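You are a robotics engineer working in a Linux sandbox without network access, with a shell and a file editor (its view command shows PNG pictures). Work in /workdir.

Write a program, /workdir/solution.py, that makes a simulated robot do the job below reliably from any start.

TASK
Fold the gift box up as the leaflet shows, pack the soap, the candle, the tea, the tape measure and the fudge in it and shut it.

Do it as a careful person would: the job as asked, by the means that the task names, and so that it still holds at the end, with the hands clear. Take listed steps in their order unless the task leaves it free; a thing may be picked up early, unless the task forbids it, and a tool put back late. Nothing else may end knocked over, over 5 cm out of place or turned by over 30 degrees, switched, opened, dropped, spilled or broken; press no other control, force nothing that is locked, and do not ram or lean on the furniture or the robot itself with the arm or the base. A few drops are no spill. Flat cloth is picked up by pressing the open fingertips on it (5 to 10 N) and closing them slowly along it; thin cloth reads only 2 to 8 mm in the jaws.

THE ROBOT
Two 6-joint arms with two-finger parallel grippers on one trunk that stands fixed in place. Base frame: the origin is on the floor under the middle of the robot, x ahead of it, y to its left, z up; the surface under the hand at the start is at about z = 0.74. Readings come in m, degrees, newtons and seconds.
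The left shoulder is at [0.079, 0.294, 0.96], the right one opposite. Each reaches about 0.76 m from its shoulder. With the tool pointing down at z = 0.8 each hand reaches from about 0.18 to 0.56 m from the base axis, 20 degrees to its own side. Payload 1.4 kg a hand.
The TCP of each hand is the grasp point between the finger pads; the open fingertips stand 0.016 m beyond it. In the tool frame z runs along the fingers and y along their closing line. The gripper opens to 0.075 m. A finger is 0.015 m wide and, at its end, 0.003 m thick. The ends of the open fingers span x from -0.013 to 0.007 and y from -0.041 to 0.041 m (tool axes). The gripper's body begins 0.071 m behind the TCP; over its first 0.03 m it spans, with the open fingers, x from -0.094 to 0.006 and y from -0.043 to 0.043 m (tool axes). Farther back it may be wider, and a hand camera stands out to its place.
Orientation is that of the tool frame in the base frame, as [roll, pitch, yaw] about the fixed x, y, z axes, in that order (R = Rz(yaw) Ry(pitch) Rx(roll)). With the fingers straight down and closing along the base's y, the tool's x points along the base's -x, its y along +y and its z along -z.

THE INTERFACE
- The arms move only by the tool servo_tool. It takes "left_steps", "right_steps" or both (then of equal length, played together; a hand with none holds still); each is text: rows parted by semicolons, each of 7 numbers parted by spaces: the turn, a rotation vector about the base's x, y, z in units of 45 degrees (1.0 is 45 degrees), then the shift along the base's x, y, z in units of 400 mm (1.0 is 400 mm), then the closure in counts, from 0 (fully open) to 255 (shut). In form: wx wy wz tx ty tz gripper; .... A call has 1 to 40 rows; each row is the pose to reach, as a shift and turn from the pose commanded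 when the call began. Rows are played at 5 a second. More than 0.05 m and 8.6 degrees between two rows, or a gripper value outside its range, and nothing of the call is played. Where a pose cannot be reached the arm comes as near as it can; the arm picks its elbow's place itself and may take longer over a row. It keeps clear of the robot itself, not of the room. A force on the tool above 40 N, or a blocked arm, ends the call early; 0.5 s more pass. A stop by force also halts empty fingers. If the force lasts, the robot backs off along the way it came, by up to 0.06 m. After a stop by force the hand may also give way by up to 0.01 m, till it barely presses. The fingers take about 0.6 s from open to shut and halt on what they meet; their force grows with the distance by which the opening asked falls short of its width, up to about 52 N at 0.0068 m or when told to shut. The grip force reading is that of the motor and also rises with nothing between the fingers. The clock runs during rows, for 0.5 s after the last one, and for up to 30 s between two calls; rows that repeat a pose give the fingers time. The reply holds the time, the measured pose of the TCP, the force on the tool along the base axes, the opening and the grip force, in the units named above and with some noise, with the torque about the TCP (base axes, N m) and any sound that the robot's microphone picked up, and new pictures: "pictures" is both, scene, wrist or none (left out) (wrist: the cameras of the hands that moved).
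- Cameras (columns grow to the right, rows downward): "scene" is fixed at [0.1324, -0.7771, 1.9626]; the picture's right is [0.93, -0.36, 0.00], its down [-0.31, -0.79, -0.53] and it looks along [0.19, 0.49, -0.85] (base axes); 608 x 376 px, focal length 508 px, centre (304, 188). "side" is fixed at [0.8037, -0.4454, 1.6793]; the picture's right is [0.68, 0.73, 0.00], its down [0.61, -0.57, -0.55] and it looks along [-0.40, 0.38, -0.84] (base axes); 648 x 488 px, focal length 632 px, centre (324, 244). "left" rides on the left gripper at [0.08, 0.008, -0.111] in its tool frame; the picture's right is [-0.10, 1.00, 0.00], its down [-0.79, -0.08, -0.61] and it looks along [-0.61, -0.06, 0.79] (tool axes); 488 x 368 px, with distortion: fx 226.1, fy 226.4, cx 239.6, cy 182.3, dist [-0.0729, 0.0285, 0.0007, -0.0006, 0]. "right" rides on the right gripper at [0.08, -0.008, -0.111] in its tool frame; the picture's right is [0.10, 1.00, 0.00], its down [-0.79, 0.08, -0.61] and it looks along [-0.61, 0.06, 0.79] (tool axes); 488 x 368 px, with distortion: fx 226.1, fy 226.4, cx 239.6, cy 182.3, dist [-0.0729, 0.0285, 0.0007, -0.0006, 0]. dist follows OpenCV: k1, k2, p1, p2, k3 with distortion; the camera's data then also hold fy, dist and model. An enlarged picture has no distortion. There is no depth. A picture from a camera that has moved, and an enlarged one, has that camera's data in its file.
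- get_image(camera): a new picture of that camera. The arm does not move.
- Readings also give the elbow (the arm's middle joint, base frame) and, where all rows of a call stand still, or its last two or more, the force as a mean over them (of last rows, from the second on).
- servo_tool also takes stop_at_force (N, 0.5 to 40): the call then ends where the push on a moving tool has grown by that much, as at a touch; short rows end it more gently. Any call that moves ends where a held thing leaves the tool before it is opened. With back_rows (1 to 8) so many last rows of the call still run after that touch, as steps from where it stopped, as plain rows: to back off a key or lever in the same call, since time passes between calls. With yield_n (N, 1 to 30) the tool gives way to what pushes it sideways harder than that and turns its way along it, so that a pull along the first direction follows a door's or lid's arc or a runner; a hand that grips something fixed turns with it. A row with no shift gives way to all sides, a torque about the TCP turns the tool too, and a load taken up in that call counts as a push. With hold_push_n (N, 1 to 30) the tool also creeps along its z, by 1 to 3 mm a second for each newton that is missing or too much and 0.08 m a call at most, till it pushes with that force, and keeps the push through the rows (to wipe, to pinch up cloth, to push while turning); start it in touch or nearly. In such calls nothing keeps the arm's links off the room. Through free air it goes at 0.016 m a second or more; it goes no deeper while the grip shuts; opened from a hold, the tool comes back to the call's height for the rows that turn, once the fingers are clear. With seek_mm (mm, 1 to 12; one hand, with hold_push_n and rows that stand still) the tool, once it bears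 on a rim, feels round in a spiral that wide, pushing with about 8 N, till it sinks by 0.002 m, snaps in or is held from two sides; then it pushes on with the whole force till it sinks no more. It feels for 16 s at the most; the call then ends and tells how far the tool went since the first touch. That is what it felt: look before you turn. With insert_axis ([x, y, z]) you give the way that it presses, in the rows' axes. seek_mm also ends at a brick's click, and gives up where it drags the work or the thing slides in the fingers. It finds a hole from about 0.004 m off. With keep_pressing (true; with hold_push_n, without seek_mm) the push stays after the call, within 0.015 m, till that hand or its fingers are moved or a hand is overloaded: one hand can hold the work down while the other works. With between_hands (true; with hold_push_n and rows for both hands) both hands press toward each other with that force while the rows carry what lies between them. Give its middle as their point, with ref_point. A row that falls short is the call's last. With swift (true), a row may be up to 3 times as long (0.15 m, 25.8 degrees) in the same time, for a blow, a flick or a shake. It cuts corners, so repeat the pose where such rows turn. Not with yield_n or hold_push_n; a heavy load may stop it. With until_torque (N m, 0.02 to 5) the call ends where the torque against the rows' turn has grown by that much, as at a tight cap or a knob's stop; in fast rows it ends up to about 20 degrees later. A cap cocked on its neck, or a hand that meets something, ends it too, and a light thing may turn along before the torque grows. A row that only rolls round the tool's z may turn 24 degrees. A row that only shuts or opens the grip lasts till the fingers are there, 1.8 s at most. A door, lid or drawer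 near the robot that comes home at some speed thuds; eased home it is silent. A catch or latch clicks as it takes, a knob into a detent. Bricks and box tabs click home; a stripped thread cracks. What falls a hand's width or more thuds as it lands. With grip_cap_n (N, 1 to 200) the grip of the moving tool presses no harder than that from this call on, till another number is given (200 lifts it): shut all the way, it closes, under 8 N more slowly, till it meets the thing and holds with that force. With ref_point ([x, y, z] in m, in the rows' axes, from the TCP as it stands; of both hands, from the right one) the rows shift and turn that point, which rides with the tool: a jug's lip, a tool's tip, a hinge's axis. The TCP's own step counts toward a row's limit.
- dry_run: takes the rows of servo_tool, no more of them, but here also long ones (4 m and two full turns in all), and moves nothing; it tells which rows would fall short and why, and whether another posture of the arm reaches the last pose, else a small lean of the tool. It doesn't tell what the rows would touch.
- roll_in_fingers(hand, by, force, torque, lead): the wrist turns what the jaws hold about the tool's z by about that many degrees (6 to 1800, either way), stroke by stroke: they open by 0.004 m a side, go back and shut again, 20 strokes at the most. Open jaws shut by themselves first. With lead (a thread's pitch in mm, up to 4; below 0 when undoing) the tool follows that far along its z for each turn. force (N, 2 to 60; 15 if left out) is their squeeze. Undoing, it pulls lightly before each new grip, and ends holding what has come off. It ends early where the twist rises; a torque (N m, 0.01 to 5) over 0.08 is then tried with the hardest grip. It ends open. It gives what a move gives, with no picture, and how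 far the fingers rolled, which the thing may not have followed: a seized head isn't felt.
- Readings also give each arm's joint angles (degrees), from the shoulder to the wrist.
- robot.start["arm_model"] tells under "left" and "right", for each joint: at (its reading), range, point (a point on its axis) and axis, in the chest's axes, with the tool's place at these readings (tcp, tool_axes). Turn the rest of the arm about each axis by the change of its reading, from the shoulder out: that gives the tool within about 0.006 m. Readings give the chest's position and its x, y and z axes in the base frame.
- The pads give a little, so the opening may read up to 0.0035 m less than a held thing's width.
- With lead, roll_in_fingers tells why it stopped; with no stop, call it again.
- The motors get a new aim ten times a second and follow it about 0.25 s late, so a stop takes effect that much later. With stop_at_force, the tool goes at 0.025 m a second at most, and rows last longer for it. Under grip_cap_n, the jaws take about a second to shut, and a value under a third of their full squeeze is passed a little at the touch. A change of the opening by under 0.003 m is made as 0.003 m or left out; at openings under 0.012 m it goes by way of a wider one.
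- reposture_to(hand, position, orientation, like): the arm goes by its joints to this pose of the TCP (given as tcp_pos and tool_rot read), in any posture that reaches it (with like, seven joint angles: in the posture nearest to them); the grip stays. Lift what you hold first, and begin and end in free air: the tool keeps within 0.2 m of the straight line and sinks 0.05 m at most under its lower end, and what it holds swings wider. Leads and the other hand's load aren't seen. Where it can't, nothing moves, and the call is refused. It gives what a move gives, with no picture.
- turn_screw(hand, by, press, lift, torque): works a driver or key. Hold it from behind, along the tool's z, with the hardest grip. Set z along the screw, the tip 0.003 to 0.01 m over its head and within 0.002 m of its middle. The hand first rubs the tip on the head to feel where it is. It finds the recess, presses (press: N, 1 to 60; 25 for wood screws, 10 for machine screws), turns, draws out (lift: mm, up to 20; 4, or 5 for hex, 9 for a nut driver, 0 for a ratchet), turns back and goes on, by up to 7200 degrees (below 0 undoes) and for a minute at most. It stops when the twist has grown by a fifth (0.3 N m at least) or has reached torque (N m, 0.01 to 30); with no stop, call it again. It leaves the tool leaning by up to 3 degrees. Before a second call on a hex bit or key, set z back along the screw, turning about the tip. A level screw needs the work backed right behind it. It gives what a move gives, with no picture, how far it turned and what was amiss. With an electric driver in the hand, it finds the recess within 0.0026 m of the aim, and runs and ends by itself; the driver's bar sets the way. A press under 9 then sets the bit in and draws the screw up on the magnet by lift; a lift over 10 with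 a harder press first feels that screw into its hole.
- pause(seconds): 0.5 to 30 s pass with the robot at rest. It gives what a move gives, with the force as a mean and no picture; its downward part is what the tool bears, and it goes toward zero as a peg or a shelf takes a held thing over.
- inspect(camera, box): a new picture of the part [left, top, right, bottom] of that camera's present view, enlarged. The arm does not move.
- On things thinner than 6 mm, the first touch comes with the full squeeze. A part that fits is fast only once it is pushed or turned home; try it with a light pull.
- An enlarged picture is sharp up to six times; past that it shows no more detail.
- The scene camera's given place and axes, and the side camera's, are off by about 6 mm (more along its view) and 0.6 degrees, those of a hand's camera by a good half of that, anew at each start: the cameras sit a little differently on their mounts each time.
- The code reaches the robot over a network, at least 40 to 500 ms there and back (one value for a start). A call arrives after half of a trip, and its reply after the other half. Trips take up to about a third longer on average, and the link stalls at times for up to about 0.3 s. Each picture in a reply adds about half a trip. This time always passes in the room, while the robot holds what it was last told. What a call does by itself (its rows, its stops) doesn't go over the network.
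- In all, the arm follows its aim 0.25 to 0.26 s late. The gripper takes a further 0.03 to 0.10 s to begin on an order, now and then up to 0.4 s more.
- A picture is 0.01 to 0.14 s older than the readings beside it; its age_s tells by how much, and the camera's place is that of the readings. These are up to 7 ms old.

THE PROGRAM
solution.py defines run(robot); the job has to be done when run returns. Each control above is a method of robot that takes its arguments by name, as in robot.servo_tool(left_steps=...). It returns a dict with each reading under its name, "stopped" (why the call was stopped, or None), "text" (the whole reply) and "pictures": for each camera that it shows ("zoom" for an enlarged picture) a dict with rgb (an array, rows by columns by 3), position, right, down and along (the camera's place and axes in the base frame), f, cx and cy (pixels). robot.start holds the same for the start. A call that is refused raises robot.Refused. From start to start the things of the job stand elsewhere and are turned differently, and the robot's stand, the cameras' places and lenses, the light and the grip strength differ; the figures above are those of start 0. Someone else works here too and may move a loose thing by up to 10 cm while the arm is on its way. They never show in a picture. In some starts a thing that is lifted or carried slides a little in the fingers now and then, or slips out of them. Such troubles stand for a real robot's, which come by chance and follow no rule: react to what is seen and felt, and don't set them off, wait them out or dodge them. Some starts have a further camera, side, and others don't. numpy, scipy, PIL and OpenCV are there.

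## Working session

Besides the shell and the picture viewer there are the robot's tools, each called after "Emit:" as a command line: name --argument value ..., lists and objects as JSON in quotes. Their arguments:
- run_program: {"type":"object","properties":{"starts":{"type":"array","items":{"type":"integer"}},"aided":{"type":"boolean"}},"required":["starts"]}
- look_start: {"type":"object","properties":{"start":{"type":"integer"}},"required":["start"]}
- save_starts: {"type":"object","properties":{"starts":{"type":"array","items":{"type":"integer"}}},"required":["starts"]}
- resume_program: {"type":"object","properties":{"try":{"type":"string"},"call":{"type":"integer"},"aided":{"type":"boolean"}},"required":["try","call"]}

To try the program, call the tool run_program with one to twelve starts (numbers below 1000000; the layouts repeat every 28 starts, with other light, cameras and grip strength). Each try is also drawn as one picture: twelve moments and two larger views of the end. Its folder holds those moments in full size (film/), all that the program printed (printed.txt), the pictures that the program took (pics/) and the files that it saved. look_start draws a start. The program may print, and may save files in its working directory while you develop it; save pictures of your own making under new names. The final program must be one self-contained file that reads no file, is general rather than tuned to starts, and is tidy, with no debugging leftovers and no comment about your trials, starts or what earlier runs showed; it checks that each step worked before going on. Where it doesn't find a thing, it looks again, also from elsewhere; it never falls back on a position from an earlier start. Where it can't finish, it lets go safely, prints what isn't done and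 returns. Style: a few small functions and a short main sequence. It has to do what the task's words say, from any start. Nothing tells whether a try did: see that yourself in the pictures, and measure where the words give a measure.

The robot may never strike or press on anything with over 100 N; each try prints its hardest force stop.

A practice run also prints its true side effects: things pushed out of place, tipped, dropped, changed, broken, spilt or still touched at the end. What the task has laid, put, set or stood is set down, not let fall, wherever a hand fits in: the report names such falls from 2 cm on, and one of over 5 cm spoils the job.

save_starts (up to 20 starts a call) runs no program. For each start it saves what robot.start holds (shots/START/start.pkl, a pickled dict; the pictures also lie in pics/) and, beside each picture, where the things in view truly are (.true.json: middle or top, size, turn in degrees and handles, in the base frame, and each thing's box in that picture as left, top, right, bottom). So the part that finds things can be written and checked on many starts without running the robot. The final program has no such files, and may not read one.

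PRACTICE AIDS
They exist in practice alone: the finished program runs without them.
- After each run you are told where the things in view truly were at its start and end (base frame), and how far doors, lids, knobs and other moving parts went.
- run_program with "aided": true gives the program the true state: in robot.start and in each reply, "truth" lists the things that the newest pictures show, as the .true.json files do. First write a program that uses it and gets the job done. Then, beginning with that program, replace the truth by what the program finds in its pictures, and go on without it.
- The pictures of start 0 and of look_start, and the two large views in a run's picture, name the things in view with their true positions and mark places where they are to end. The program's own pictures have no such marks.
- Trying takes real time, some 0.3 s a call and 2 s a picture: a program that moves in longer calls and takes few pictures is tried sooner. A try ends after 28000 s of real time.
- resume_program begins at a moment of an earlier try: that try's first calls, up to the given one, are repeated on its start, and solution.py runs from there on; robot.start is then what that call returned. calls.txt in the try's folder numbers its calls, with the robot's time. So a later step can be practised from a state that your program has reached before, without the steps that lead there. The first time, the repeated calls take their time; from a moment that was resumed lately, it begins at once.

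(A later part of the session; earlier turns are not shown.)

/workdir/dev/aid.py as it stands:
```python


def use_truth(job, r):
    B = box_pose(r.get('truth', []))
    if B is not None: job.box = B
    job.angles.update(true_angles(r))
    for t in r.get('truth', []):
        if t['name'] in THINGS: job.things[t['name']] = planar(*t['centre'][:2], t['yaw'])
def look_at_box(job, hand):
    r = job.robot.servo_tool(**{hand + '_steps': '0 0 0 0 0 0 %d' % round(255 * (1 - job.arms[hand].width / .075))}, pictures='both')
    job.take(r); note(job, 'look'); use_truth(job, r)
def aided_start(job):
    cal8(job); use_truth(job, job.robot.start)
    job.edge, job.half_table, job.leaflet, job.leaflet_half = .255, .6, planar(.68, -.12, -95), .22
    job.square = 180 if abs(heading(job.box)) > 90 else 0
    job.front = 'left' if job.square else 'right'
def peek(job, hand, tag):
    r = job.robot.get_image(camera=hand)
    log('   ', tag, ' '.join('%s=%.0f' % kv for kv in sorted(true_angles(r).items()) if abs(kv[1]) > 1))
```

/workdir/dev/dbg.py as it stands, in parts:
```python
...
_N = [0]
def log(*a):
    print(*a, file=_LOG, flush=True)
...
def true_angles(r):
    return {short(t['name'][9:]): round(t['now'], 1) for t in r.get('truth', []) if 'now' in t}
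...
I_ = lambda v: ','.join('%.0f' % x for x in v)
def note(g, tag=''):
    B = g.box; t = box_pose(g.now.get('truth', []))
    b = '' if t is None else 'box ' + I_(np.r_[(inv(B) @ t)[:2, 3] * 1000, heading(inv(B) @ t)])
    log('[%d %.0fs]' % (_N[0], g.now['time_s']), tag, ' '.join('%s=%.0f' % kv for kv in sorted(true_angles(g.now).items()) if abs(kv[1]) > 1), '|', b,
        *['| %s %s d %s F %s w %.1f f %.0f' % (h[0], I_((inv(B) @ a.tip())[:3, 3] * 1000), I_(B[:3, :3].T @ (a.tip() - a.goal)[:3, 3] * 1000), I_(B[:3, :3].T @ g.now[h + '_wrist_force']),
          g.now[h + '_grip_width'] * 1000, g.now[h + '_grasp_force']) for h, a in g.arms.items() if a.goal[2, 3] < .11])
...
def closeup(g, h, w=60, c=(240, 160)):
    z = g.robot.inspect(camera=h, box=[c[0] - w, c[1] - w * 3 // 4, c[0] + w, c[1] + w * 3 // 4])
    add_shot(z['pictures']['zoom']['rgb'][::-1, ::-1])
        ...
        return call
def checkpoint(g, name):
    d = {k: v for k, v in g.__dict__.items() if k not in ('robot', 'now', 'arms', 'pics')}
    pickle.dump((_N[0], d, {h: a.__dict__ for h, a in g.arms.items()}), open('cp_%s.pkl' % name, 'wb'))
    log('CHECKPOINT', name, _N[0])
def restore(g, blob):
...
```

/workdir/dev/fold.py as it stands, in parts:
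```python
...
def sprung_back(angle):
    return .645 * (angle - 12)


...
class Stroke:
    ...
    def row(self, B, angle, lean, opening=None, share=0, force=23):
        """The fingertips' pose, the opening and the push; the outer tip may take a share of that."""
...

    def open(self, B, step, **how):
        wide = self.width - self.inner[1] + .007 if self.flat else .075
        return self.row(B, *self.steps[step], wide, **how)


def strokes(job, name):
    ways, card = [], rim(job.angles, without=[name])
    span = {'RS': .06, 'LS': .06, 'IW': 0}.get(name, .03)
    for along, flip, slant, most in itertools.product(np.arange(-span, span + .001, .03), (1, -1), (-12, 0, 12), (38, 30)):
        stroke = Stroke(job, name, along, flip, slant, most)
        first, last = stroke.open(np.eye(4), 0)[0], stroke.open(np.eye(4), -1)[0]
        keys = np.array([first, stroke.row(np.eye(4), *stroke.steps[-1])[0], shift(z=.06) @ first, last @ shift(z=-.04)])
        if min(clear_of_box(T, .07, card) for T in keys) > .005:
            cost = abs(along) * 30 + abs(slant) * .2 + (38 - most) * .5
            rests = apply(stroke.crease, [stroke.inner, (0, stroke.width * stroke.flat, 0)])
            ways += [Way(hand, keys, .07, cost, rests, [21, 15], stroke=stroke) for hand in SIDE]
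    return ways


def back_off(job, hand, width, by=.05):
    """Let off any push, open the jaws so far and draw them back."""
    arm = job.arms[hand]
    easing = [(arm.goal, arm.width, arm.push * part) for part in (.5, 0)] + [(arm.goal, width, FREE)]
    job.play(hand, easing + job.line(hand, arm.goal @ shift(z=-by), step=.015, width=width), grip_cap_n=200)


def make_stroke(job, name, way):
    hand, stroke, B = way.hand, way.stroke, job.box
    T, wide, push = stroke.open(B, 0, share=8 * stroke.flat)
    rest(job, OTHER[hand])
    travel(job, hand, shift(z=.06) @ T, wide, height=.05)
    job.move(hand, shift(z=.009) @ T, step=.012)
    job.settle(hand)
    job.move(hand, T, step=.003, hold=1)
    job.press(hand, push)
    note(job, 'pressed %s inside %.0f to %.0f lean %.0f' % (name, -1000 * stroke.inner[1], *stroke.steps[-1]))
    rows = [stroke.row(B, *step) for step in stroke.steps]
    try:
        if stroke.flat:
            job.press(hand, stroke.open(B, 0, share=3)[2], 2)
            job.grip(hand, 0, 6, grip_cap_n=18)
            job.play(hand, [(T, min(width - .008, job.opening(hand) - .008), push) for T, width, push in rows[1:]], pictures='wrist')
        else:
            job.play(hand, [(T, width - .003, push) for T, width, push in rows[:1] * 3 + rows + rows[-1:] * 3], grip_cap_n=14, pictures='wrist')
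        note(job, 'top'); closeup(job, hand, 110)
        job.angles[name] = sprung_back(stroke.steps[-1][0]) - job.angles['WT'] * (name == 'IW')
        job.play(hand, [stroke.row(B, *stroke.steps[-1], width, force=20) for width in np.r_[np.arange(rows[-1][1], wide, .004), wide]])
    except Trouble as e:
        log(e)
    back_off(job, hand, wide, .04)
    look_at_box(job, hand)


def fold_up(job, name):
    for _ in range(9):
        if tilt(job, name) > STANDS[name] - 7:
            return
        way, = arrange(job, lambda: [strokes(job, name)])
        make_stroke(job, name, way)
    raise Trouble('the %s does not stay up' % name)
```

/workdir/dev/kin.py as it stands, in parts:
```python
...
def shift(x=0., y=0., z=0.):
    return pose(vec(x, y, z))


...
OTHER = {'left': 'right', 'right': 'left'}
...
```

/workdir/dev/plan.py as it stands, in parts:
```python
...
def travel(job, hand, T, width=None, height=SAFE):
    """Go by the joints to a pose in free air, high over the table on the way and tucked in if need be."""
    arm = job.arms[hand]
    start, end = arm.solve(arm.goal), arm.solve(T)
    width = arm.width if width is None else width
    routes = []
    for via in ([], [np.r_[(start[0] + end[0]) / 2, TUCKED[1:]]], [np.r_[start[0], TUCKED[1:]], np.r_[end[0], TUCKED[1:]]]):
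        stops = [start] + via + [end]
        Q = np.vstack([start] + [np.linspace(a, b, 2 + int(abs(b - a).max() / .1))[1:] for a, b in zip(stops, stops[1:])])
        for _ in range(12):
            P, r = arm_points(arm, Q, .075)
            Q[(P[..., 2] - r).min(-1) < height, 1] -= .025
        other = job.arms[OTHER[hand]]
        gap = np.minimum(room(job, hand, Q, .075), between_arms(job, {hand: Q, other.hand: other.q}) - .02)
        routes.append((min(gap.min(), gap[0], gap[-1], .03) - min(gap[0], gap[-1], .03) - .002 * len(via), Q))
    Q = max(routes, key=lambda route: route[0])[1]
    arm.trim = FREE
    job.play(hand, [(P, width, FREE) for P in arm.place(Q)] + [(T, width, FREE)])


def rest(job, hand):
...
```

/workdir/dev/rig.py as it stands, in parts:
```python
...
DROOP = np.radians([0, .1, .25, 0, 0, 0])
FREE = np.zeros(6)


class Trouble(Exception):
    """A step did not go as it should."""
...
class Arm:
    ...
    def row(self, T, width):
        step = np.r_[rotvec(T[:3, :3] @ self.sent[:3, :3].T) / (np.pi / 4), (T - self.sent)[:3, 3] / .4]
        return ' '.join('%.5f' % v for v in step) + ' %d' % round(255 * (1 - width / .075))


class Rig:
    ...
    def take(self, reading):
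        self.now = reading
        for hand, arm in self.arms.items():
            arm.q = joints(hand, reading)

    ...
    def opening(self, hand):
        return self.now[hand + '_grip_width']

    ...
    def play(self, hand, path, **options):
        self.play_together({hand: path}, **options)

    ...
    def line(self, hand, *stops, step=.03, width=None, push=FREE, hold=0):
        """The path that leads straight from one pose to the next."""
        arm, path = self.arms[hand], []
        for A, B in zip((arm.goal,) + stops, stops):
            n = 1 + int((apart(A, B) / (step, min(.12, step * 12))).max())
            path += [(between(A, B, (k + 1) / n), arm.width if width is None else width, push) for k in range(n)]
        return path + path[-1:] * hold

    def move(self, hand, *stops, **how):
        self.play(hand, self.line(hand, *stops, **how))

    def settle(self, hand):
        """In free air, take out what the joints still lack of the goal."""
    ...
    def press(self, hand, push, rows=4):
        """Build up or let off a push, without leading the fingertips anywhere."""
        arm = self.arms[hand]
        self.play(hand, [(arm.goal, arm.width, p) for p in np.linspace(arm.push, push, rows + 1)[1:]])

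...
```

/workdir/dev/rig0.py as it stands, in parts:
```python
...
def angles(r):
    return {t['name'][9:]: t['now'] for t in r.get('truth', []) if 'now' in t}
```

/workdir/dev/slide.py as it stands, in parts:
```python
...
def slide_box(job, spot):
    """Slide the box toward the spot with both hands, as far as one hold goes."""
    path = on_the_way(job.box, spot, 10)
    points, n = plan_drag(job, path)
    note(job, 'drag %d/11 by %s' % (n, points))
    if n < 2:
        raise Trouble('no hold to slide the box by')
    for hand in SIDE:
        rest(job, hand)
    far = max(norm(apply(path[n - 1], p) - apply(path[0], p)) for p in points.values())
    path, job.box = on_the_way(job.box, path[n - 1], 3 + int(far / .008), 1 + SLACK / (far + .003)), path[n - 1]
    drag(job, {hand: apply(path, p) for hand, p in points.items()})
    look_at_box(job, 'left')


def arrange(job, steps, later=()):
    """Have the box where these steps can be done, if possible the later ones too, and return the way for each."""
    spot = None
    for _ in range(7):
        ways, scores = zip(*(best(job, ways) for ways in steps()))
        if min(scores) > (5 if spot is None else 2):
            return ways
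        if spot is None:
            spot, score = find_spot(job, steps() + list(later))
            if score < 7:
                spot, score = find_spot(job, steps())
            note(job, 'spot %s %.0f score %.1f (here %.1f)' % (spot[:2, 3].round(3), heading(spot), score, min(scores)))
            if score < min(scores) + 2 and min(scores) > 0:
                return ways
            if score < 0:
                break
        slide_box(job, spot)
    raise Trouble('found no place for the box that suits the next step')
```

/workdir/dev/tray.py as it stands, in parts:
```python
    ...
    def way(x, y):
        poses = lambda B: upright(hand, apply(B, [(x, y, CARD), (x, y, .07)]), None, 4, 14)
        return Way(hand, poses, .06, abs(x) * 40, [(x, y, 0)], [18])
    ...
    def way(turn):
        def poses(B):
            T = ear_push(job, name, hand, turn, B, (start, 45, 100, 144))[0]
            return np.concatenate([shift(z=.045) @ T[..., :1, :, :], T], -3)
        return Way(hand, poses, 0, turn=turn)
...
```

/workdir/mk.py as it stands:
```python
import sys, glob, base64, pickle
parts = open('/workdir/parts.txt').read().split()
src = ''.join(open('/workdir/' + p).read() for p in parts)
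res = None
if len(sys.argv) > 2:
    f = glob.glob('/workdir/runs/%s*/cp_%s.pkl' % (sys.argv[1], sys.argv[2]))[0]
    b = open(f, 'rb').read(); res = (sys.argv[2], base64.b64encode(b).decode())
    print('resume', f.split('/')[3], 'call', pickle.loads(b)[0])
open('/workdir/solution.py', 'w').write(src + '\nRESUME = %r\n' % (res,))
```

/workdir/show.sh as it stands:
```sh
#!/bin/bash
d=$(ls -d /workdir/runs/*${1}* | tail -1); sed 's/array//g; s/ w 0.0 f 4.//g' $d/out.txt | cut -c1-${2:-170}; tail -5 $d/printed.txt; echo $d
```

Emit:
resume_program --try "runs/028_start8" --call 49 --aided true

```text
start 8: the program crashed; ended at 169 s after 17 calls; force stops 0; side effects: gift box left side is still touched; picture: runs/045_start8/film.png
truly, at the start (base frame, m): gift box middle [0.424, 0.001, 0.741], turned -173.0 degrees; soap middle [0.319, 0.248, 0.75], turned 177.0 degrees; gift box inside top [0.424, -0.001, 0.743], turned -173.0 degrees; candle middle [0.412, 0.268, 0.75], turned 73.0 degrees; tea middle [0.542, 0.242, 0.75], turned -84.0 degrees; tape measure middle [0.35, -0.38, 0.749], turned 42.0 degrees; fudge middle [0.391, -0.501, 0.75], turned 57.0 degrees; gift box right lid wing middle [0.353, -0.241, 0.741], turned to 0.0 degrees (shut 90.0, open 0.0); gift box right back ear middle [0.329, -0.128, 0.741], turned to 0.0 degrees (shut 90.0, open 0.0); gift box lid middle [0.453, -0.224, 0.741], turned to 0.0 degrees (shut 90.0, open 0.0); gift box back wall middle [0.439, -0.114, 0.741], turned to -0.0 degrees (shut 90.0, open 0.0); gift box right side middle [0.313, -0.013, 0.741], turned to 0.0 degrees (shut 90.0, open 0.0); gift box lid flap middle [0.467, -0.33, 0.741], turned to 0.0 degrees (shut 90.0, open 0.0); gift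 box left lid wing middle [0.554, -0.214, 0.741], turned to 0.0 degrees (shut 90.0, open 0.0); gift box left back ear middle [0.549, -0.099, 0.741], turned to 0.0 degrees (shut 90.0, open 0.0); gift box left side middle [0.534, 0.016, 0.741], turned to 0.0 degrees (shut 90.0, open 0.0)
truly, at the end (base frame, m): gift box middle [0.369, 0.045, 0.742], turned -173.0 degrees; soap middle [0.402, 0.567, 0.75], turned -150.0 degrees; gift box inside top [0.369, 0.043, 0.743], turned -173.0 degrees; candle middle [0.313, 0.562, 0.75], turned 29.0 degrees; tape measure middle [0.47, -0.558, 0.749], turned -31.0 degrees; fudge middle [0.391, -0.501, 0.75], turned 57.0 degrees; gift box left front ear middle [0.464, 0.176, 0.742], turned to 1.3 degrees (shut 90.0, open 0.0); gift box left side middle [0.479, 0.059, 0.741], turned to -0.0 degrees (shut 90.0, open 0.0); gift box front wall middle [0.354, 0.161, 0.742], turned to 0.4 degrees (shut 90.0, open 0.0); gift box wall top middle [0.351, 0.188, 0.742], turned to 0.0 degrees (shut 90.0, open 0.0); gift box inner wall middle [0.347, 0.215, 0.742], turned to 0.0 degrees (shut 90.0, open 0.0); gift box left back ear middle [0.494, -0.055, 0.742], turned to 0.4 degrees (shut 90.0, open 0.0); gift box back wall middle [0.384, -0.07, 0.742], turned to -0.0 degrees (shut 90.0, open 0.0); gift box right front ear middle [0.244, 0.147, 0.742], turned to 0.0 degrees (shut 90.0, open 0.0); gift box right side middle [0.259, 0.031, 0.742], turned to 0.2 degrees (shut 90.0, open 0.0); gift box right back ear middle [0.274, -0.084, 0.742], turned to 0.3 degrees (shut 90.0, open 0.0)
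truly, parts that move: gift box right lid wing turns from 90 (shut) to 0 (open) degrees: 0 at the start, 0 to 0.5 on the way, 0.5 at the end; gift box right back ear turns from 90 (shut) to 0 (open) degrees: 0 at the start, 0 to 0.3 on the way, 0.3 at the end; gift box lid turns from 90 (shut) to 0 (open) degrees: 0 at the start, 0 to 0 on the way, 0 at the end; gift box back wall turns from 90 (shut) to 0 (open) degrees: -0 at the start, -0.1 to -0 on the way, -0 at the end; gift box right side turns from 90 (shut) to 0 (open) degrees: 0 at the start, 0 to 0.2 on the way, 0.2 at the end; gift box lid flap turns from 90 (shut) to 0 (open) degrees: 0 at the start, 0 to 0.3 on the way, 0.3 at the end; gift box left lid wing turns from 90 (shut) to 0 (open) degrees: 0 at the start, 0 to 0.3 on the way, 0.3 at the end; gift box left back ear turns from 90 (shut) to 0 (open) degrees: 0 at the start, 0 to 0.4 on the way, 0.4 at the end
Traceback (most recent call last):
  File "solution.py", line 1010, in run
    stages(robot, [('start', aided_start), ('clear', clear_table), ('LS', lambda j: fold_up(j,'LS')), ('RS', lambda j: fold_up(j,'RS')), ('ears', fold_ears)])
    ~~~~~~^^^^^^^^^^^^^^^^^^^^^^^^^^^^^^^^^^^^^^^^^^^^^^^^^^^^^^^^^^^^^^^^^^^^^^^^^^^^^^^^^^^^^^^^^^^^^^^^^^^^^^^^^^^^^^^^^^^^^^^^^^^^^^^^^^^^^^^^^^^^^^^^^^^^
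  File "solution.py", line 987, in stages
    step(g); checkpoint(g, name)
    ~~~~^^^
  File "solution.py", line 1010, in <lambda>
    stages(robot, [('start', aided_start), ('clear', clear_table), ('LS', lambda j: fold_up(j,'LS')), ('RS', lambda j: fold_up(j,'RS')), ('ears', fold_ears)])
                                                                                    ~~~~~~~^^^^^^^^
  File "solution.py", line 734, in fold_up
    make_stroke(job, name, way)
    ~~~~~~~~~~~^^^^^^^^^^^^^^^^
  File "solution.py", line 717, in make_stroke
    job.play(hand, [(T, min(width - .008, job.opening(hand) - .008), push) for T, width, push in rows[1:]], pictures='wrist')
    ~~~~~~~~^^^^^^^^^^^^^^^^^^^^^^^^^^^^^^^^^^^^^^^^^^^^^^^^^^^^^^^^^^^^^^^^^^^^^^^^^^^^^^^^^^^^^^^^^^^^^^^^^^^^^^^^^^^^^^^^^
  File "solution.py", line 243, in play
    self.play_together({hand: path}, **options)
    ~~~~~~~~~~~~~~~~~~^^^^^^^^^^^^^^^^^^^^^^^^^
  File "solution.py", line 255, in play_together
    self.send(dict(zip(arms, zip(*rows[k:k + 40]))), options if k + 40 >= len(rows) else {})
    ~~~~~~~~~^^^^^^^^^^^^^^^^^^^^^^^^^^^^^^^^^^^^^^^^^^^^^^^^^^^^^^^^^^^^^^^^^^^^^^^^^^^^^^^
  File "solution.py", line 259, in send
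    self.take(self.robot.servo_tool(**steps, **options))
              ~~~~~~~~~~~~~~~~~~~~~^^^^^^^^^^^^^^^^^^^^
  File "solution.py", line 965, in call
    r = getattr(self.robot, name)(**k)
Refused: 282.0 is not a number from 0 to 255
```

```bash
cd /workdir; ./show.sh "" 130
```

```text
[49 116s] spot [0.376 0.041] -172 score 12.0 (here 0.6)  | box 0,0,-0 | l -132,-543,68 d 2,-1,2 F 1,0,-2 w 74.9 f 0
[49 116s] drag 11/11 by {'left': ([-0.04 , -0.045,  0.003]), 'right': ([-0.04  ,  0.2707,  0.003 ])}  | box 0,0,-0 | l -132,-543,6
[56 146s] look  | box 7,-5,-1 | l -30,-51,76 d 2,2,3 F 1,0,-1 w 0.0 f 38 | r -35,258,77 d -1,-4,4 F -0,-0,-0
[63 161s] pressed LS inside 12 to 39 lean 29  | box 0,0,-0 | l -103,-64,-1 d 6,-4,-3 F 3,-0,25 w 67.8 f 0
           ~~~~~~~~~~~~^^
Refused: 282.0 is not a number from 0 to 255
/workdir/runs/045_start8
```

```bash
cd /workdir; python3 - <<'E'
s = open('dev/fold.py').read()
a, b = s.index("    def open(self, B, step"), s.index("def strokes")
s = s[:a] + "\n" + s[b:]
a, b = s.index("def make_stroke"), s.index("def fold_up")
s = s[:a] + '''def make_stroke(job, name, way):
    hand, stroke, B = way.hand, way.stroke, job.box
    first, last = stroke.steps[0], stroke.steps[-1]
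    rows = [stroke.row(B, *step) for step in stroke.steps]
    T, _, push = stroke.row(B, *first, WIDE, 8 * stroke.flat)
    rest(job, OTHER[hand])
    travel(job, hand, shift(z=.06) @ T, WIDE, height=.05)
    job.move(hand, shift(z=.009) @ T, step=.012)
    job.settle(hand)
    job.move(hand, T, step=.003, hold=1)
    job.press(hand, push)
    note(job, 'pressed %s inside %.0f to %.0f lean %.0f' % (name, -1000 * stroke.inner[1], *last))
    try:
        closing = [stroke.row(B, *first, width, 3 * stroke.flat) for width in np.linspace(WIDE, rows[0][1] + .002, 4)]
        job.play(hand, closing + [(closing[-1][0], rows[0][1] - (.014 if stroke.flat else .003), closing[-1][2])] * 5, grip_cap_n=18 if stroke.flat else 14)
        note(job, 'pinched %.1f' % (1000 * (job.opening(hand) - rows[0][1])))
        if job.opening(hand) < rows[0][1] - .01:
            raise Trouble('the finger missed the edge')
        job.play(hand, [(T, width - (.014 if stroke.flat else .003), push) for T, width, push in rows[1:] + rows[-1:] * 2], pictures='wrist')
        note(job, 'top'); closeup(job, hand, 110)
        job.angles[name] = sprung_back(last[0]) - job.angles['WT'] * (name == 'IW')
        job.play(hand, [stroke.row(B, *last, width, force=20) for width in np.r_[np.arange(rows[-1][1], WIDE, .004), WIDE]])
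    except Trouble as e:
        log(e)
    back_off(job, hand, WIDE, .04)
    look_at_box(job, hand)


''' + s[b:]
s = s.replace("first, last = stroke.open(np.eye(4), 0)[0], stroke.open(np.eye(4), -1)[0]", "first, last = (stroke.row(np.eye(4), *stroke.steps[k], WIDE)[0] for k in (0, -1))")
open('dev/fold.py', 'w').write(s)
s = open('dev/rig.py').read()
s = s.replace("round(255 * (1 - width / .075))", "round(255 * np.clip(1 - width / WIDE, 0, 1))").replace("FREE = np.zeros(6)", "FREE = np.zeros(6)\nWIDE = .075")
open('dev/rig.py', 'w').write(s)
E
sed -i 's/\.075/WIDE/g; s/WIDE = WIDE/WIDE = .075/' dev/rig.py dev/plan.py dev/pack.py dev/fold.py; grep -n "WIDE" dev/*.py | cut -c1-140; python3 mk.py 028 clear; python3 mk.py; python3 dev/fake.py 8 | tail -5; python3 mk.py 028 clear
```

```text
dev/fold.py:66:        first, last = (stroke.row(np.eye(4), *stroke.steps[k], WIDE)[0] for k in (0, -1))
dev/fold.py:86:    T, _, push = stroke.row(B, *first, WIDE, 8 * stroke.flat)
dev/fold.py:88:    travel(job, hand, shift(z=.06) @ T, WIDE, height=.05)
dev/fold.py:95:        closing = [stroke.row(B, *first, width, 3 * stroke.flat) for width in np.linspace(WIDE, rows[0][1] + .002, 4)]
dev/fold.py:103:        job.play(hand, [stroke.row(B, *last, width, force=20) for width in np.r_[np.arange(rows[-1][1], WIDE, .004), WIDE]])
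dev/fold.py:106:    back_off(job, hand, WIDE, .04)
dev/pack.py:30:        pick = np.minimum(ease(job, hand, T, WIDE), ease(job, hand, T @ shift(z=-.05), WIDE)) - 10 * ~free_of_others(job, nam
dev/pack.py:40:    job.move(hand, T @ shift(z=-.045), step=.02, width=WIDE)
dev/pack.py:65:    travel(job, hand, job.things[name] @ G @ shift(z=-.08), WIDE)
dev/pack.py:71:    job.grip(hand, WIDE, 3, grip_cap_n=200)
dev/plan.py:90:            P, r = arm_points(arm, Q, WIDE)
dev/plan.py:93:        gap = np.minimum(room(job, hand, Q, WIDE), between_arms(job, {hand: Q, other.hand: other.q}) - .02)
dev/rig.py:10:WIDE = .075
dev/rig.py:38:        self.hand, self.width = hand, WIDE
dev/rig.py:74:        return ' '.join('%.5f' % v for v in step) + ' %d' % round(255 * np.clip(1 - width / WIDE, 0, 1))
resume 028_start8 call 49
ok 131
resume 028_start8 call 49
```

Emit:
resume_program --try "runs/028_start8" --call 49 --aided true

```text
start 8: the program ran to its end; ended at 574 s after 208 calls; force stops 0; side effects: none; picture: runs/046_start8/film.png
truly, at the start (base frame, m): gift box middle [0.424, 0.001, 0.741], turned -173.0 degrees; soap middle [0.319, 0.248, 0.75], turned 177.0 degrees; gift box inside top [0.424, -0.001, 0.743], turned -173.0 degrees; candle middle [0.412, 0.268, 0.75], turned 73.0 degrees; tea middle [0.542, 0.242, 0.75], turned -84.0 degrees; tape measure middle [0.35, -0.38, 0.749], turned 42.0 degrees; fudge middle [0.391, -0.501, 0.75], turned 57.0 degrees; gift box right lid wing middle [0.353, -0.241, 0.741], turned to 0.0 degrees (shut 90.0, open 0.0); gift box right back ear middle [0.329, -0.128, 0.741], turned to 0.0 degrees (shut 90.0, open 0.0); gift box lid middle [0.453, -0.224, 0.741], turned to 0.0 degrees (shut 90.0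, open 0.0); gift box back wall middle [0.439, -0.114, 0.741], turned to -0.0 degrees (shut 90.0, open 0.0); gift box right side middle [0.313, -0.013, 0.741], turned to 0.0 degrees (shut 90.0, open 0.0); gift box lid flap middle [0.467, -0.33, 0.741], turned to 0.0 degrees (shut 90.0, open 0.0); gift box left lid wing middle [0.554, -0.214, 0.741], turned to 0.0 degrees (shut 90.0, open 0.0); gift box left back ear middle [0.549, -0.099, 0.741], turned to 0.0 degrees (shut 90.0, open 0.0); gift box left side middle [0.534, 0.016, 0.741], turned to 0.0 degrees (shut 90.0, open 0.0)
truly, at the end (base frame, m): gift box middle [0.406, 0.039, 0.741], turned -169.0 degrees; soap middle [0.402, 0.567, 0.75], turned -150.0 degrees; gift box inside top [0.407, 0.037, 0.743], turned -169.0 degrees; candle middle [0.313, 0.562, 0.75], turned 29.0 degrees; tape measure middle [0.47, -0.558, 0.749], turned -31.0 degrees; fudge middle [0.391, -0.501, 0.75], turned 57.0 degrees; gift box right side middle [0.319, 0.022, 0.766], turned to 84.6 degrees (shut 90.0, open 0.0); gift box right front ear middle [0.293, 0.136, 0.766], turned to -6.6 degrees (shut 90.0, open 0.0); gift box front wall middle [0.384, 0.153, 0.742], turned to 0.1 degrees (shut 90.0, open 0.0); gift box wall top middle [0.379, 0.18, 0.742], turned to -0.1 degrees (shut 90.0, open 0.0); gift box left side middle [0.497, 0.056, 0.766], turned to 77.0 degrees (shut 90.0, open 0.0); gift box inner wall middle [0.373, 0.207, 0.742], turned to -0.0 degrees (shut 90.0, open 0.0); gift box left front ear middle [0.478, 0.172, 0.764], turned to -9.0 degrees (shut 90.0, open 0.0); gift box right back ear middle [0.338, -0.092, 0.766], turned to -6.6 degrees (shut 90.0, open 0.0); gift box back wall middle [0.429, -0.075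, 0.742], turned to 0.0 degrees (shut 90.0, open 0.0); gift box left back ear middle [0.523, -0.056, 0.764], turned to -9.0 degrees (shut 90.0, open 0.0)
truly, parts that move: gift box right lid wing turns from 90 (shut) to 0 (open) degrees: 0 at the start, 0 to 0.5 on the way, 0.5 at the end; gift box right back ear turns from 90 (shut) to 0 (open) degrees: 0 at the start, -23.5 to 0.4 on the way, -6.6 at the end; gift box lid turns from 90 (shut) to 0 (open) degrees: 0 at the start, 0 to 0 on the way, -0 at the end; gift box back wall turns from 90 (shut) to 0 (open) degrees: -0 at the start, -0 to 0.2 on the way, 0 at the end; gift box right side turns from 90 (shut) to 0 (open) degrees: 0 at the start, 0 to 144.9 on the way, 84.6 at the end; gift box lid flap turns from 90 (shut) to 0 (open) degrees: 0 at the start, 0 to 0.4 on the way, 0.4 at the end; gift box left lid wing turns from 90 (shut) to 0 (open) degrees: 0 at the start, 0 to 0.6 on the way, 0.6 at the end; gift box left back ear turns from 90 (shut) to 0 (open) degrees: 0 at the start, -23.3 to 0.3 on the way, -9 at the end
```

```bash
cd /workdir; ./show.sh "" 130
```

```text
[49 116s] spot [0.376 0.041] -172 score 12.0 (here 0.6)  | box 0,0,-0 | l -132,-543,68 d 2,-1,2 F 1,0,-2 w 74.9 f 0
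[49 116s] drag 11/11 by {'left': ([-0.04 , -0.045,  0.003]), 'right': ([-0.04  ,  0.2707,  0.003 ])}  | box 0,0,-0 | l -132,-543,6
[56 146s] look  | box 6,-4,0 | l -30,-52,76 d 2,2,3 F 1,0,-2 w 0.0 f 38 | r -34,258,77 d -1,-4,4 F 0,-1,-1
[63 160s] pressed LS inside 12 to 39 lean 29  | box 0,0,0 | l -108,-64,-4 d 4,-4,-5 F 1,1,24 w 74.2 f 0
[64 168s] pinched 4.7  | box -1,0,-1 | l -105,-63,-3 d 1,-3,-4 F -2,1,19 w 65.9 f 15
[65 171s] top LS=8 | box 0,0,0 | l -91,-65,9 d 9,-5,-9 F -3,2,16 w 45.8 f 0
[69 176s] look LS=8 | box 0,0,0 | l -86,-62,59 d 2,-2,1 F -1,1,-0 w 73.9 f 0
[75 186s] pressed LS inside 19 to 61 lean 38 LS=8 | box 0,0,0 | l -103,-29,-2 d 2,1,-5 F -3,2,25 w 73.9 f 0
[76 193s] pinched 1.2 LS=10 | box 0,0,0 | l -102,-29,-0 d 1,1,-3 F -2,1,17 w 69.4 f 8
[77 197s] top LS=20 | box 6,1,0 | l -86,-31,15 d 5,-1,-8 F -5,2,13 w 56.3 f 0
[81 203s] look LS=20 | box 7,1,1 | l -73,-31,63 d -1,-1,4 F -1,1,-1 w 74.6 f 0
[87 213s] pressed LS inside 22 to 76 lean 38 LS=20 | box 0,0,0 | l -97,-3,-3 d 5,-3,-6 F -2,3,25 w 74.6 f 0
[88 216s] pinched -1.6 LS=22 | box 1,1,0 | l -99,-2,-1 d 0,-2,-4 F -1,2,19 w 66.9 f 8
[89 220s] top LS=60 | box 8,2,0 | l -85,-3,13 d 2,-3,-9 F -6,2,13 w 51.5 f 3
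[93 226s] look LS=29 | box 12,2,1 | l -67,-4,59 d 3,-4,-1 F 0,1,-1 w 74.9 f 0
[99 236s] pressed LS inside 25 to 88 lean 37 LS=29 | box 0,0,-0 | l -97,-2,-2 d 2,-2,-5 F 0,-1,25 w 74.9 f 0
[100 243s] pinched 2.0 LS=29 | box 0,0,-0 | l -95,-2,-2 d 2,-2,-5 F -1,1,19 w 70.7 f 10
[101 248s] top LS=79 | box 6,-0,-0 | l -81,-2,12 d 1,-2,-8 F -6,3,13 w 46.4 f 3
[105 254s] look LS=40 | box 8,1,-0 | l -69,-1,58 d -2,-1,-1 F -1,2,-1 w 74.9 f 0
[111 264s] pressed LS inside 31 to 128 lean 38 LS=40 | box 0,0,-0 | l -90,-3,-2 d 4,-3,-5 F 1,1,25 w 74.9 f 0
[112 266s] pinched -3.7 LS=51 | box 0,0,-0 | l -86,-3,-1 d 6,-3,-4 F -1,1,19 w 65.3 f 3
[113 272s] top LBE=-2 LFE=-2 LS=136 | box 0,0,-0 | l -59,-4,3 d 7,-4,-9 F -0,2,21 w 21.4 f 4
[117 279s] look LS=72 | box 0,0,-0 | l -61,-0,58 d 0,-0,-1 F -1,1,-1 w 73.3 f 0
[123 289s] pressed LS inside 52 to 156 lean 30 LS=72 | box 0,0,-0 | l -71,-0,-1 d 1,-0,-4 F -0,2,25 w 73.3 f 0
[124 292s] pinched -1.1 LS=74 | box 0,0,-0 | l -69,0,-0 d 1,0,-3 F 0,0,18 w 67.5 f 0
[125 297s] top LBE=-16 LFE=-16 LS=144 | box 0,0,-0 | l -49,-2,5 d -3,-2,-6 F -3,1,20 w 24.3 f 6
[129 304s] look LBE=-4 LFE=-3 LS=81 | box 7,2,1 | l -47,-0,60 d 0,-0,2 F -1,3,-1 w 73.9 f 0
[135 314s] pressed LS inside 52 to 154 lean 30 LBE=-4 LFE=-3 LS=81 | box 0,0,0 | l -71,0,-1 d 1,0,-4 F -0,2,25 w 73.9 f 0
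[136 316s] pinched -1.9 LBE=-4 LFE=-3 LS=82 | box -1,-1,0 | l -65,-0,-0 d 1,-0,-3 F -0,2,19 w 59.5 f 0
[137 321s] top LBE=-22 LFE=-22 LS=146 | box -1,0,0 | l -48,-2,4 d -1,-2,-7 F -2,0,21 w 26.2 f 6
[141 328s] look LBE=-9 LFE=-9 LS=84 | box 4,0,0 | l -49,2,59 d -2,2,2 F -1,2,-0 w 74.9 f 0
CHECKPOINT LS 141
[141 328s] spot [0.421 0.041] -172 score 12.0 (here -99.0) LBE=-9 LFE=-9 LS=84 | box 0,0,0 | l -53,2,59 d -2,2,2 F -1,2,-0 w 74.9 
[141 328s] drag 11/11 by {'left': ([-0.04 , -0.045,  0.003]), 'right': ([-0.04  ,  0.2707,  0.003 ])} LBE=-9 LFE=-9 LS=84 | box 0,
[148 359s] look LBE=-9 LFE=-9 LS=77 | box 7,0,3 | l -51,-46,76 d 0,-2,3 F 0,-1,-1 | r -51,269,77 d -2,-3,4 F 1,-1,-1
[155 373s] pressed RS inside 12 to 39 lean 29 LFE=-9 LS=77 | box 0,0,0 | l 117,-6,-2 d 5,-6,-3 F -3,0,27 w 74.2 f 0
[156 381s] pinched -3.3 LFE=-9 LS=77 | box 3,0,0 | l 111,-5,-1 d 5,-5,-3 F 2,2,24 w 57.9 f 15
[157 384s] top LBE=-9 LFE=-9 LS=77 RS=12 | box 3,0,0 | l 104,-4,12 d 3,-4,-7 F 1,3,21 w 45.4 f 0
[161 389s] look LBE=-9 LFE=-9 LS=77 RS=12 | box 2,1,0 | l 88,-9,61 d -1,-1,4 F -1,0,-2 w 74.6 f 0
[167 398s] pressed RS inside 20 to 54 lean 30 LFE=-9 LS=77 RS=12 | box 0,0,0 | l 110,-8,-2 d 6,-8,-5 F 3,1,27 w 74.2 f 0
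[168 401s] pinched -1.4 LBE=-9 LFE=-9 LS=77 RS=12 | box 0,0,0 | l 106,-6,-1 d 4,-6,-4 F 1,0,24 w 66.9 f 0
[169 404s] top LBE=-9 LFE=-9 LS=77 RS=50 | box 0,0,0 | l 92,-3,14 d -1,-3,-6 F 2,0,23 w 58.9 f 0
[173 409s] look LBE=-9 LFE=-9 LS=77 RS=22 | box 0,0,0 | l 80,-9,56 d 1,-1,-1 F 1,1,-1 w 73.6 f 0
[179 418s] pressed RS inside 22 to 67 lean 30 LBE=-9 LFE=-9 LS=77 RS=22 | box 0,0,0 | l 107,-5,-1 d 5,-5,-4 F -0,1,22 w 73.6 f 0
[180 421s] pinched -2.6 LBE=-9 LFE=-9 LS=77 RS=22 | box 1,-0,0 | l 103,-5,-1 d 4,-5,-4 F 2,1,23 w 65.9 f 7
[181 424s] top LBE=-9 LFE=-9 LS=77 RS=66 | box 1,-0,0 | l 89,-1,14 d -1,-1,-5 F 2,1,23 w 55.0 f 0
[185 430s] look LBE=-9 LFE=-9 LS=77 RS=31 | box 1,-0,0 | l 77,-6,59 d -0,2,2 F -0,0,-1 w 74.2 f 0
[191 439s] pressed RS inside 26 to 80 lean 30 LBE=-9 LFE=-9 LS=77 RS=31 | box 0,0,0 | l 103,-4,-1 d 5,-4,-4 F -0,2,23 w 74.2 f 0
[192 442s] pinched -3.2 LBE=-9 LFE=-9 LS=77 RS=31 | box 1,-0,0 | l 99,-2,-1 d 3,-2,-4 F 2,0,22 w 65.6 f 4
[193 446s] top LBE=-9 LFE=-9 LS=77 RS=77 | box 1,-0,0 | l 84,0,13 d -0,0,-5 F 2,0,23 w 50.9 f 0
[197 451s] look LBE=-9 LFE=-9 LS=77 RS=38 | box 1,-0,0 | l 74,-4,59 d -0,5,2 F -0,-1,-0 w 73.9 f 0
[203 460s] pressed RS inside 29 to 118 lean 30 LBE=-9 LFE=-9 LS=77 RS=38 | box 0,0,0 | l 102,-7,-1 d 7,-7,-4 F -0,-0,25 w 73.6 f 0
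[204 463s] pinched -1.4 LBE=-9 LFE=-9 LS=77 RS=38 | box 0,0,0 | l 98,-5,0 d 5,-5,-3 F -0,1,23 w 67.5 f 0
[205 468s] top LBE=-9 LFE=-9 LS=77 RS=112 | box 1,-0,0 | l 72,-2,6 d 2,-2,-5 F 4,1,22 w 25.0 f 0
[209 475s] look LBE=-9 LFE=-9 LS=77 RS=58 | box 1,-0,0 | l 71,-8,62 d 0,1,4 F -0,-0,-1 w 74.9 f 0
[215 484s] pressed RS inside 42 to 156 lean 30 LBE=-9 LFE=-9 LS=77 RS=58 | box 0,0,0 | l 90,-5,-2 d 8,-5,-5 F -0,2,22 w 74.9 f 0
[216 487s] pinched -3.7 LBE=-9 LFE=-9 LS=77 RS=58 | box 1,-0,0 | l 85,-4,-1 d 5,-4,-4 F 1,2,22 w 65.6 f 0
[217 494s] top LBE=-9 LFE=-9 LS=77 RBE=-9 RFE=-9 RS=139 | box 1,-0,0 | l 61,-3,5 d 7,-3,-5 F 4,3,21 w 18.6 f 6
[221 501s] look LBE=-9 LFE=-9 LS=77 RS=76 | box 1,-0,0 | l 58,-6,62 d 1,2,5 F 0,0,-1 w 74.6 f 0
[227 510s] pressed RS inside 52 to 156 lean 30 LBE=-9 LFE=-9 LS=77 RS=76 | box 0,0,0 | l 80,-39,-2 d 8,-9,-5 F 2,0,27 w 74.6 f 0
[228 513s] pinched -3.3 LBE=-9 LFE=-9 LS=77 RS=76 | box 0,0,0 | l 74,-37,-1 d 6,-7,-4 F 2,2,22 w 62.1 f 0
[229 519s] top LBE=-9 LFE=-9 LS=77 RBE=-16 RFE=-16 RS=142 | box 1,-0,0 | l 52,-34,7 d 6,-4,-4 F 2,2,23 w 24.3 f 6
[233 525s] look LBE=-9 LFE=-9 LS=77 RS=81 | box 0,0,0 | l 48,-40,58 d 1,-1,1 F -1,1,-2 w 74.2 f 0
[239 534s] pressed RS inside 52 to 154 lean 30 LBE=-9 LFE=-9 LS=77 RS=81 | box 0,0,0 | l 80,-34,-1 d 8,-4,-4 F 0,-0,25 w 74.2 f 0
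[240 537s] pinched -2.7 LBE=-9 LFE=-9 LS=77 RS=80 | box 2,-0,0 | l 72,-33,-0 d 6,-3,-3 F 2,2,23 w 58.9 f 0
[241 542s] top LBE=-9 LFE=-9 LS=77 RBE=-17 RFE=-17 RS=142 | box 2,-0,0 | l 51,-30,7 d 5,-0,-4 F 4,1,22 w 26.2 f 5
[245 549s] look LBE=-9 LFE=-9 LS=77 RBE=-2 RFE=-2 RS=83 | box 2,-0,0 | l 52,-37,61 d 5,2,4 F 0,-1,-0 w 74.9 f 0
[251 559s] pressed RS inside 52 to 156 lean 30 LBE=-9 LFE=-9 LS=77 RBE=-2 RFE=-2 RS=83 | box 0,0,0 | l 79,-35,-1 d 7,-5,-4 F 1,1,2
[252 561s] pinched -3.2 LBE=-9 LFE=-9 LS=77 RBE=-2 RFE=-2 RS=83 | box 1,-0,0 | l 70,-33,-0 d 4,-3,-3 F 2,1,23 w 56.6 f 0
[253 567s] top LBE=-9 LFE=-9 LS=77 RBE=-23 RFE=-23 RS=145 | box 1,-0,0 | l 50,-31,7 d 5,-1,-4 F 2,3,20 w 23.4 f 6
[257 574s] look LBE=-9 LFE=-9 LS=77 RBE=-7 RFE=-7 RS=85 | box 1,-0,0 | l 47,-37,59 d -0,1,2 F 1,1,-1 w 73.9 f 0
TROUBLE the RS does not stay up
[257 574s]  LBE=-9 LFE=-9 LS=77 RBE=-7 RFE=-7 RS=85 | box 0,0,0 | l 46,-37,59 d -0,1,2 F 1,1,-1 w 73.9 f 0
/workdir/runs/046_start8
```

```bash
cd /workdir; python3 - <<'E'
def sub(f, a, b):
    s = open(f).read(); assert a in s, (f, a); open(f, 'w').write(s.replace(a, b))
sub('dev/fold.py', '''    job.play(hand, easing + job.line(hand, arm.goal @ shift(z=-by), step=.015, width=width), grip_cap_n=200)''',
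'''    out = arm.goal @ shift(z=-by)
    above = shift(z=max(0, .07 - out[2, 3] + width / 2 * abs(out[2, 1]))) @ out
    job.play(hand, easing + job.line(hand, out, above, step=.015, width=width), grip_cap_n=200)''')
sub('dev/fold.py', "STANDS[name] - 7:", "STANDS[name] - 10:")
sub('dev/fold.py', "range(9)", "range(12)")
sub('dev/fold.py', ", pictures='wrist')\n        note(job, 'top'); closeup(job, hand, 110)", ", pictures='wrist')\n        note(job, 'top')")
sub('dev/fold.py', "        note(job, 'pinched %.1f' % (1000 * (job.opening(hand) - rows[0][1])))\n", "")
sub('dev/aid.py', "pictures='both')\n    job.take(r); note(job, 'look'); use_truth(job, r)", "pictures='scene')\n    job.take(r); note(job, 'look'); use_truth(job, r); checkpoint(job, str(_N[0]), 0)")
sub('dev/dbg.py', "def checkpoint(g, name):", "def checkpoint(g, name, say=1):")
sub('dev/dbg.py', "    log('CHECKPOINT', name, _N[0])", "    if say: log('CHECKPOINT', name, _N[0])")
sub('mk.py', "res = (sys.argv[2],", "res = (sys.argv[-1],")
s = open('dev/dbg.py').read()
s = s.replace("""' '.join('%s=%.0f' % kv for kv in sorted(true_angles(g.now).items()) if abs(kv[1]) > 1), '|', b,""", "changed(g), '|', b,")
s = s.replace("def note(", """_A = {}
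def changed(g):
    new = {k: v for k, v in true_angles(g.now).items() if abs(v - _A.get(k, 0)) > 1}
    _A.update(new)
    return ' '.join('%s=%.0f' % kv for kv in sorted(new.items()))
def note(""")
open('dev/dbg.py', 'w').write(s)
sub('dev/slide.py', "note(job, 'drag %d/11 by %s' % (n, points))", "log('drag %d/11 by' % n, *[I_(p[:2] * 1000) for p in points.values()])")
sub('dev/slide.py', "note(job, 'spot %s", "log('spot %s")
E
python3 mk.py 046 LS
```

```text
resume 046_start8 call 141
```

Emit:
resume_program --try "runs/046_start8" --call 141 --aided true

```text
start 8: the program ran to its end; ended at 630 s after 128 calls; force stops 1, the hardest at 40 N; side effects: gift box back is still touched; gift box lid is still touched; picture: runs/047_start8/film.png
truly, at the start (base frame, m): gift box middle [0.424, 0.001, 0.741], turned -173.0 degrees; soap middle [0.319, 0.248, 0.75], turned 177.0 degrees; gift box inside top [0.424, -0.001, 0.743], turned -173.0 degrees; candle middle [0.412, 0.268, 0.75], turned 73.0 degrees; tea middle [0.542, 0.242, 0.75], turned -84.0 degrees; tape measure middle [0.35, -0.38, 0.749], turned 42.0 degrees; fudge middle [0.391, -0.501, 0.75], turned 57.0 degrees; gift box right lid wing middle [0.353, -0.241, 0.741], turned to 0.0 degrees (shut 90.0, open 0.0); gift box right back ear middle [0.329, -0.128, 0.741], turned to 0.0 degrees (shut 90.0, open 0.0); gift box lid middle [0.453, -0.224, 0.741], turned to 0.0 degrees (shut 90.0, open 0.0); gift box back wall middle [0.439, -0.114, 0.741], turned to -0.0 degrees (shut 90.0, open 0.0); gift box right side middle [0.313, -0.013, 0.741], turned to 0.0 degrees (shut 90.0, open 0.0); gift box lid flap middle [0.467, -0.33, 0.741], turned to 0.0 degrees (shut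 90.0, open 0.0); gift box left lid wing middle [0.554, -0.214, 0.741], turned to 0.0 degrees (shut 90.0, open 0.0); gift box left back ear middle [0.549, -0.099, 0.741], turned to 0.0 degrees (shut 90.0, open 0.0); gift box left side middle [0.534, 0.016, 0.741], turned to 0.0 degrees (shut 90.0, open 0.0)
truly, at the end (base frame, m): gift box middle [0.415, 0.04, 0.742], turned -170.0 degrees; soap middle [0.402, 0.567, 0.75], turned -150.0 degrees; gift box inside top [0.415, 0.038, 0.743], turned -170.0 degrees; candle middle [0.313, 0.562, 0.75], turned 29.0 degrees; tape measure middle [0.47, -0.558, 0.749], turned -31.0 degrees; fudge middle [0.391, -0.501, 0.75], turned 57.0 degrees; gift box back wall middle [0.434, -0.075, 0.741], turned to 0.1 degrees (shut 90.0, open 0.0); gift box lid middle [0.452, -0.184, 0.741], turned to 0.1 degrees (shut 90.0, open 0.0); gift box right front ear middle [0.306, 0.141, 0.767], turned to 0.7 degrees (shut 90.0, open 0.0); gift box right back ear middle [0.344, -0.089, 0.765], turned to -2.0 degrees (shut 90.0, open 0.0); gift box right lid wing middle [0.353, -0.204, 0.742], turned to 0.4 degrees (shut 90.0, open 0.0); gift box front wall middle [0.395, 0.155, 0.742], turned to -0.9 degrees (shut 90.0, open 0.0); gift box wall top middle [0.391, 0.182, 0.742], turned to 0.1 degrees (shut 90.0, open 0.0); gift box inner wall middle [0.386, 0.209, 0.742], turned to 1.2 degrees (shut 90.0, open 0.0); gift box right side middle [0.325, 0.025, 0.766], turned to 80.9 degrees (shut 90.0, open 0.0); gift box left back ear middle [0.529, -0.058, 0.764], turned to -9.0 degrees (shut 90.0, open 0.0)
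truly, parts that move: gift box right lid wing turns from 90 (shut) to 0 (open) degrees: 0 at the start, 0 to 0.4 on the way, 0.4 at the end; gift box right back ear turns from 90 (shut) to 0 (open) degrees: 0 at the start, -16.1 to 0.4 on the way, -2 at the end; gift box lid turns from 90 (shut) to 0 (open) degrees: 0 at the start, 0 to 0.2 on the way, 0.1 at the end; gift box back wall turns from 90 (shut) to 0 (open) degrees: -0 at the start, -0.1 to 0.2 on the way, 0.1 at the end; gift box right side turns from 90 (shut) to 0 (open) degrees: 0 at the start, 0 to 142.2 on the way, 80.9 at the end; gift box lid flap turns from 90 (shut) to 0 (open) degrees: 0 at the start, 0 to 0.3 on the way, 0.3 at the end; gift box left lid wing turns from 90 (shut) to 0 (open) degrees: 0 at the start, 0 to 0.5 on the way, 0.5 at the end; gift box left back ear turns from 90 (shut) to 0 (open) degrees: 0 at the start, -23.3 to 0.3 on the way, -9 at the end
```

```bash
cd /workdir; ./show.sh "" 130 | grep -v pressed
```

```text
spot [0.421 0.041] -172 score 12.0 (here -99.0)
drag 11/11 by -40,-45 -40,271
[148 359s] look LBE=-9 LFE=-9 LS=77 | box 7,1,3 | l -52,-47,76 d -0,-2,3 F 1,-0,-1 | r -52,269,77 d -3,-3,4 F -0,-1,-0
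[157 384s] top RS=34 | box 3,-1,0 | l 104,-1,13 d 4,-1,-6 F 2,3,20 w 47.0 f 6
[160 389s] look RS=13 | box 2,-0,0 | l 87,-8,89 d -2,0,1 F 2,-0,-0 w 74.2 f 0
[168 405s] top RS=50 | box 0,0,0 | l 91,-2,15 d -2,-2,-5 F 2,1,23 w 59.2 f 0
[171 410s] look RS=21 | box 0,0,0 | l 81,-8,90 d 2,0,1 F 1,0,-1 w 73.9 f 0
  NOTE 178 stopped in row 9 (left hand): the force on the tool passed its limit at 40 N (the readings are from after the stop); th
stopped in row 9 (left hand): the force on the tool passed its limit at 40 N (the readings are from after the stop); the commanded
[180 425s] look  | box -1,-1,0 | l 103,-9,69 d 5,-2,-1 F 0,-0,-1 w 74.9 f 0
[188 440s] top RS=64 | box 0,0,0 | l 88,-2,14 d -1,-2,-5 F 3,-0,24 w 56.0 f 0
[191 445s] look RS=29 | box 0,0,0 | l 79,-10,89 d 2,-2,1 F 0,-1,-1 w 74.6 f 0
[199 461s] top RS=68 | box 0,0,0 | l 89,-6,13 d 4,-6,-5 F 2,1,25 w 51.8 f 1
[202 466s] look RS=33 | box 0,0,0 | l 76,-10,86 d 2,-2,-3 F -0,0,-1 w 74.9 f 0
[210 484s] top RS=110 | box 1,-0,0 | l 76,-2,6 d 4,-2,-5 F 5,1,21 w 22.7 f 0
[213 491s] look RS=56 | box 1,-0,0 | l 75,-9,92 d 3,-1,4 F 0,1,-1 w 74.2 f 0
[221 510s] top RBE=-8 RFE=-8 RS=138 | box 0,0,0 | l 59,-2,5 d 4,-2,-5 F 3,2,22 w 19.8 f 6
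[224 517s] look RBE=-0 RFE=-0 RS=74 | box 0,0,0 | l 61,-10,87 d 2,-2,-1 F -1,1,-1 w 74.9 f 0
[232 535s] top RBE=-13 RFE=-14 RS=141 | box 0,0,0 | l 51,-36,7 d 5,-6,-5 F 2,3,24 w 25.3 f 5
[235 542s] look RBE=-0 RFE=-0 RS=78 | box 0,0,0 | l 51,-42,86 d 4,-4,-3 F 0,-1,-1 w 74.6 f 0
[243 559s] top RBE=-16 RFE=-16 RS=142 | box 1,-0,0 | l 52,-31,7 d 6,-1,-4 F 3,3,22 w 25.0 f 5
[246 566s] look RBE=-2 RFE=-2 RS=81 | box 1,-0,0 | l 46,-41,94 d -1,-2,5 F 0,-0,-1 w 74.9 f 0
CHECKPOINT RS 246
[247 574s] pin at [(0.03, 0.17, 0)]: [2.866 0.065]  | box 0,0,0
[255 598s] over RFE IW=1 RFE=1 RS=108 | box 0,0,-1 | l 76,-81,27 d 25,-16,-2 F 3,-3,2 w 0.0 f 37 | r 30,172,-1 d 0,2,-4 F 0,-0,22 
[257 601s] look RS=81 | box -1,0,-1 | l 56,-121,71 d 3,-1,-0 F 0,-0,-1 w 0.0 f 38 | r 30,171,-1 d 0,1,-4 F -1,-0,23 w 59.5 f 0
[261 612s] over RFE RS=108 | box 0,0,-0 | l 78,-82,26 d 26,-17,-3 F 4,-3,1 w 0.0 f 37 | r 28,172,-1 d 0,1,-4 F -2,-1,23 w 59.5 f 0
[263 615s] look RS=81 | box -1,0,-0 | l 54,-118,70 d 2,0,-2 F -1,-0,-0 w 0.0 f 38 | r 28,172,-1 d 0,1,-4 F -1,-1,23 w 59.5 f 0
[267 626s] over RFE RS=108 | box 0,0,-0 | l 77,-80,27 d 25,-15,-3 F 3,-3,1 w 0.0 f 38 | r 29,171,-1 d 0,1,-4 F -1,-1,24 w 59.5 f 0
[269 630s] look RS=81 | box -1,0,-0 | l 54,-118,70 d 2,1,-1 F 0,-0,-1 w 0.0 f 38 | r 29,171,-1 d 0,1,-4 F -1,-0,22 w 59.5 f 0
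TROUBLE the ear RFE does not stay in
[269 630s]   | box 0,0,-0 | l 55,-118,70 d 2,1,-1 F 0,-0,-1 w 0.0 f 38 | r 30,171,-1 d 0,1,-4 F -1,-0,22 w 59.5 f 0
/workdir/runs/047_start8
```

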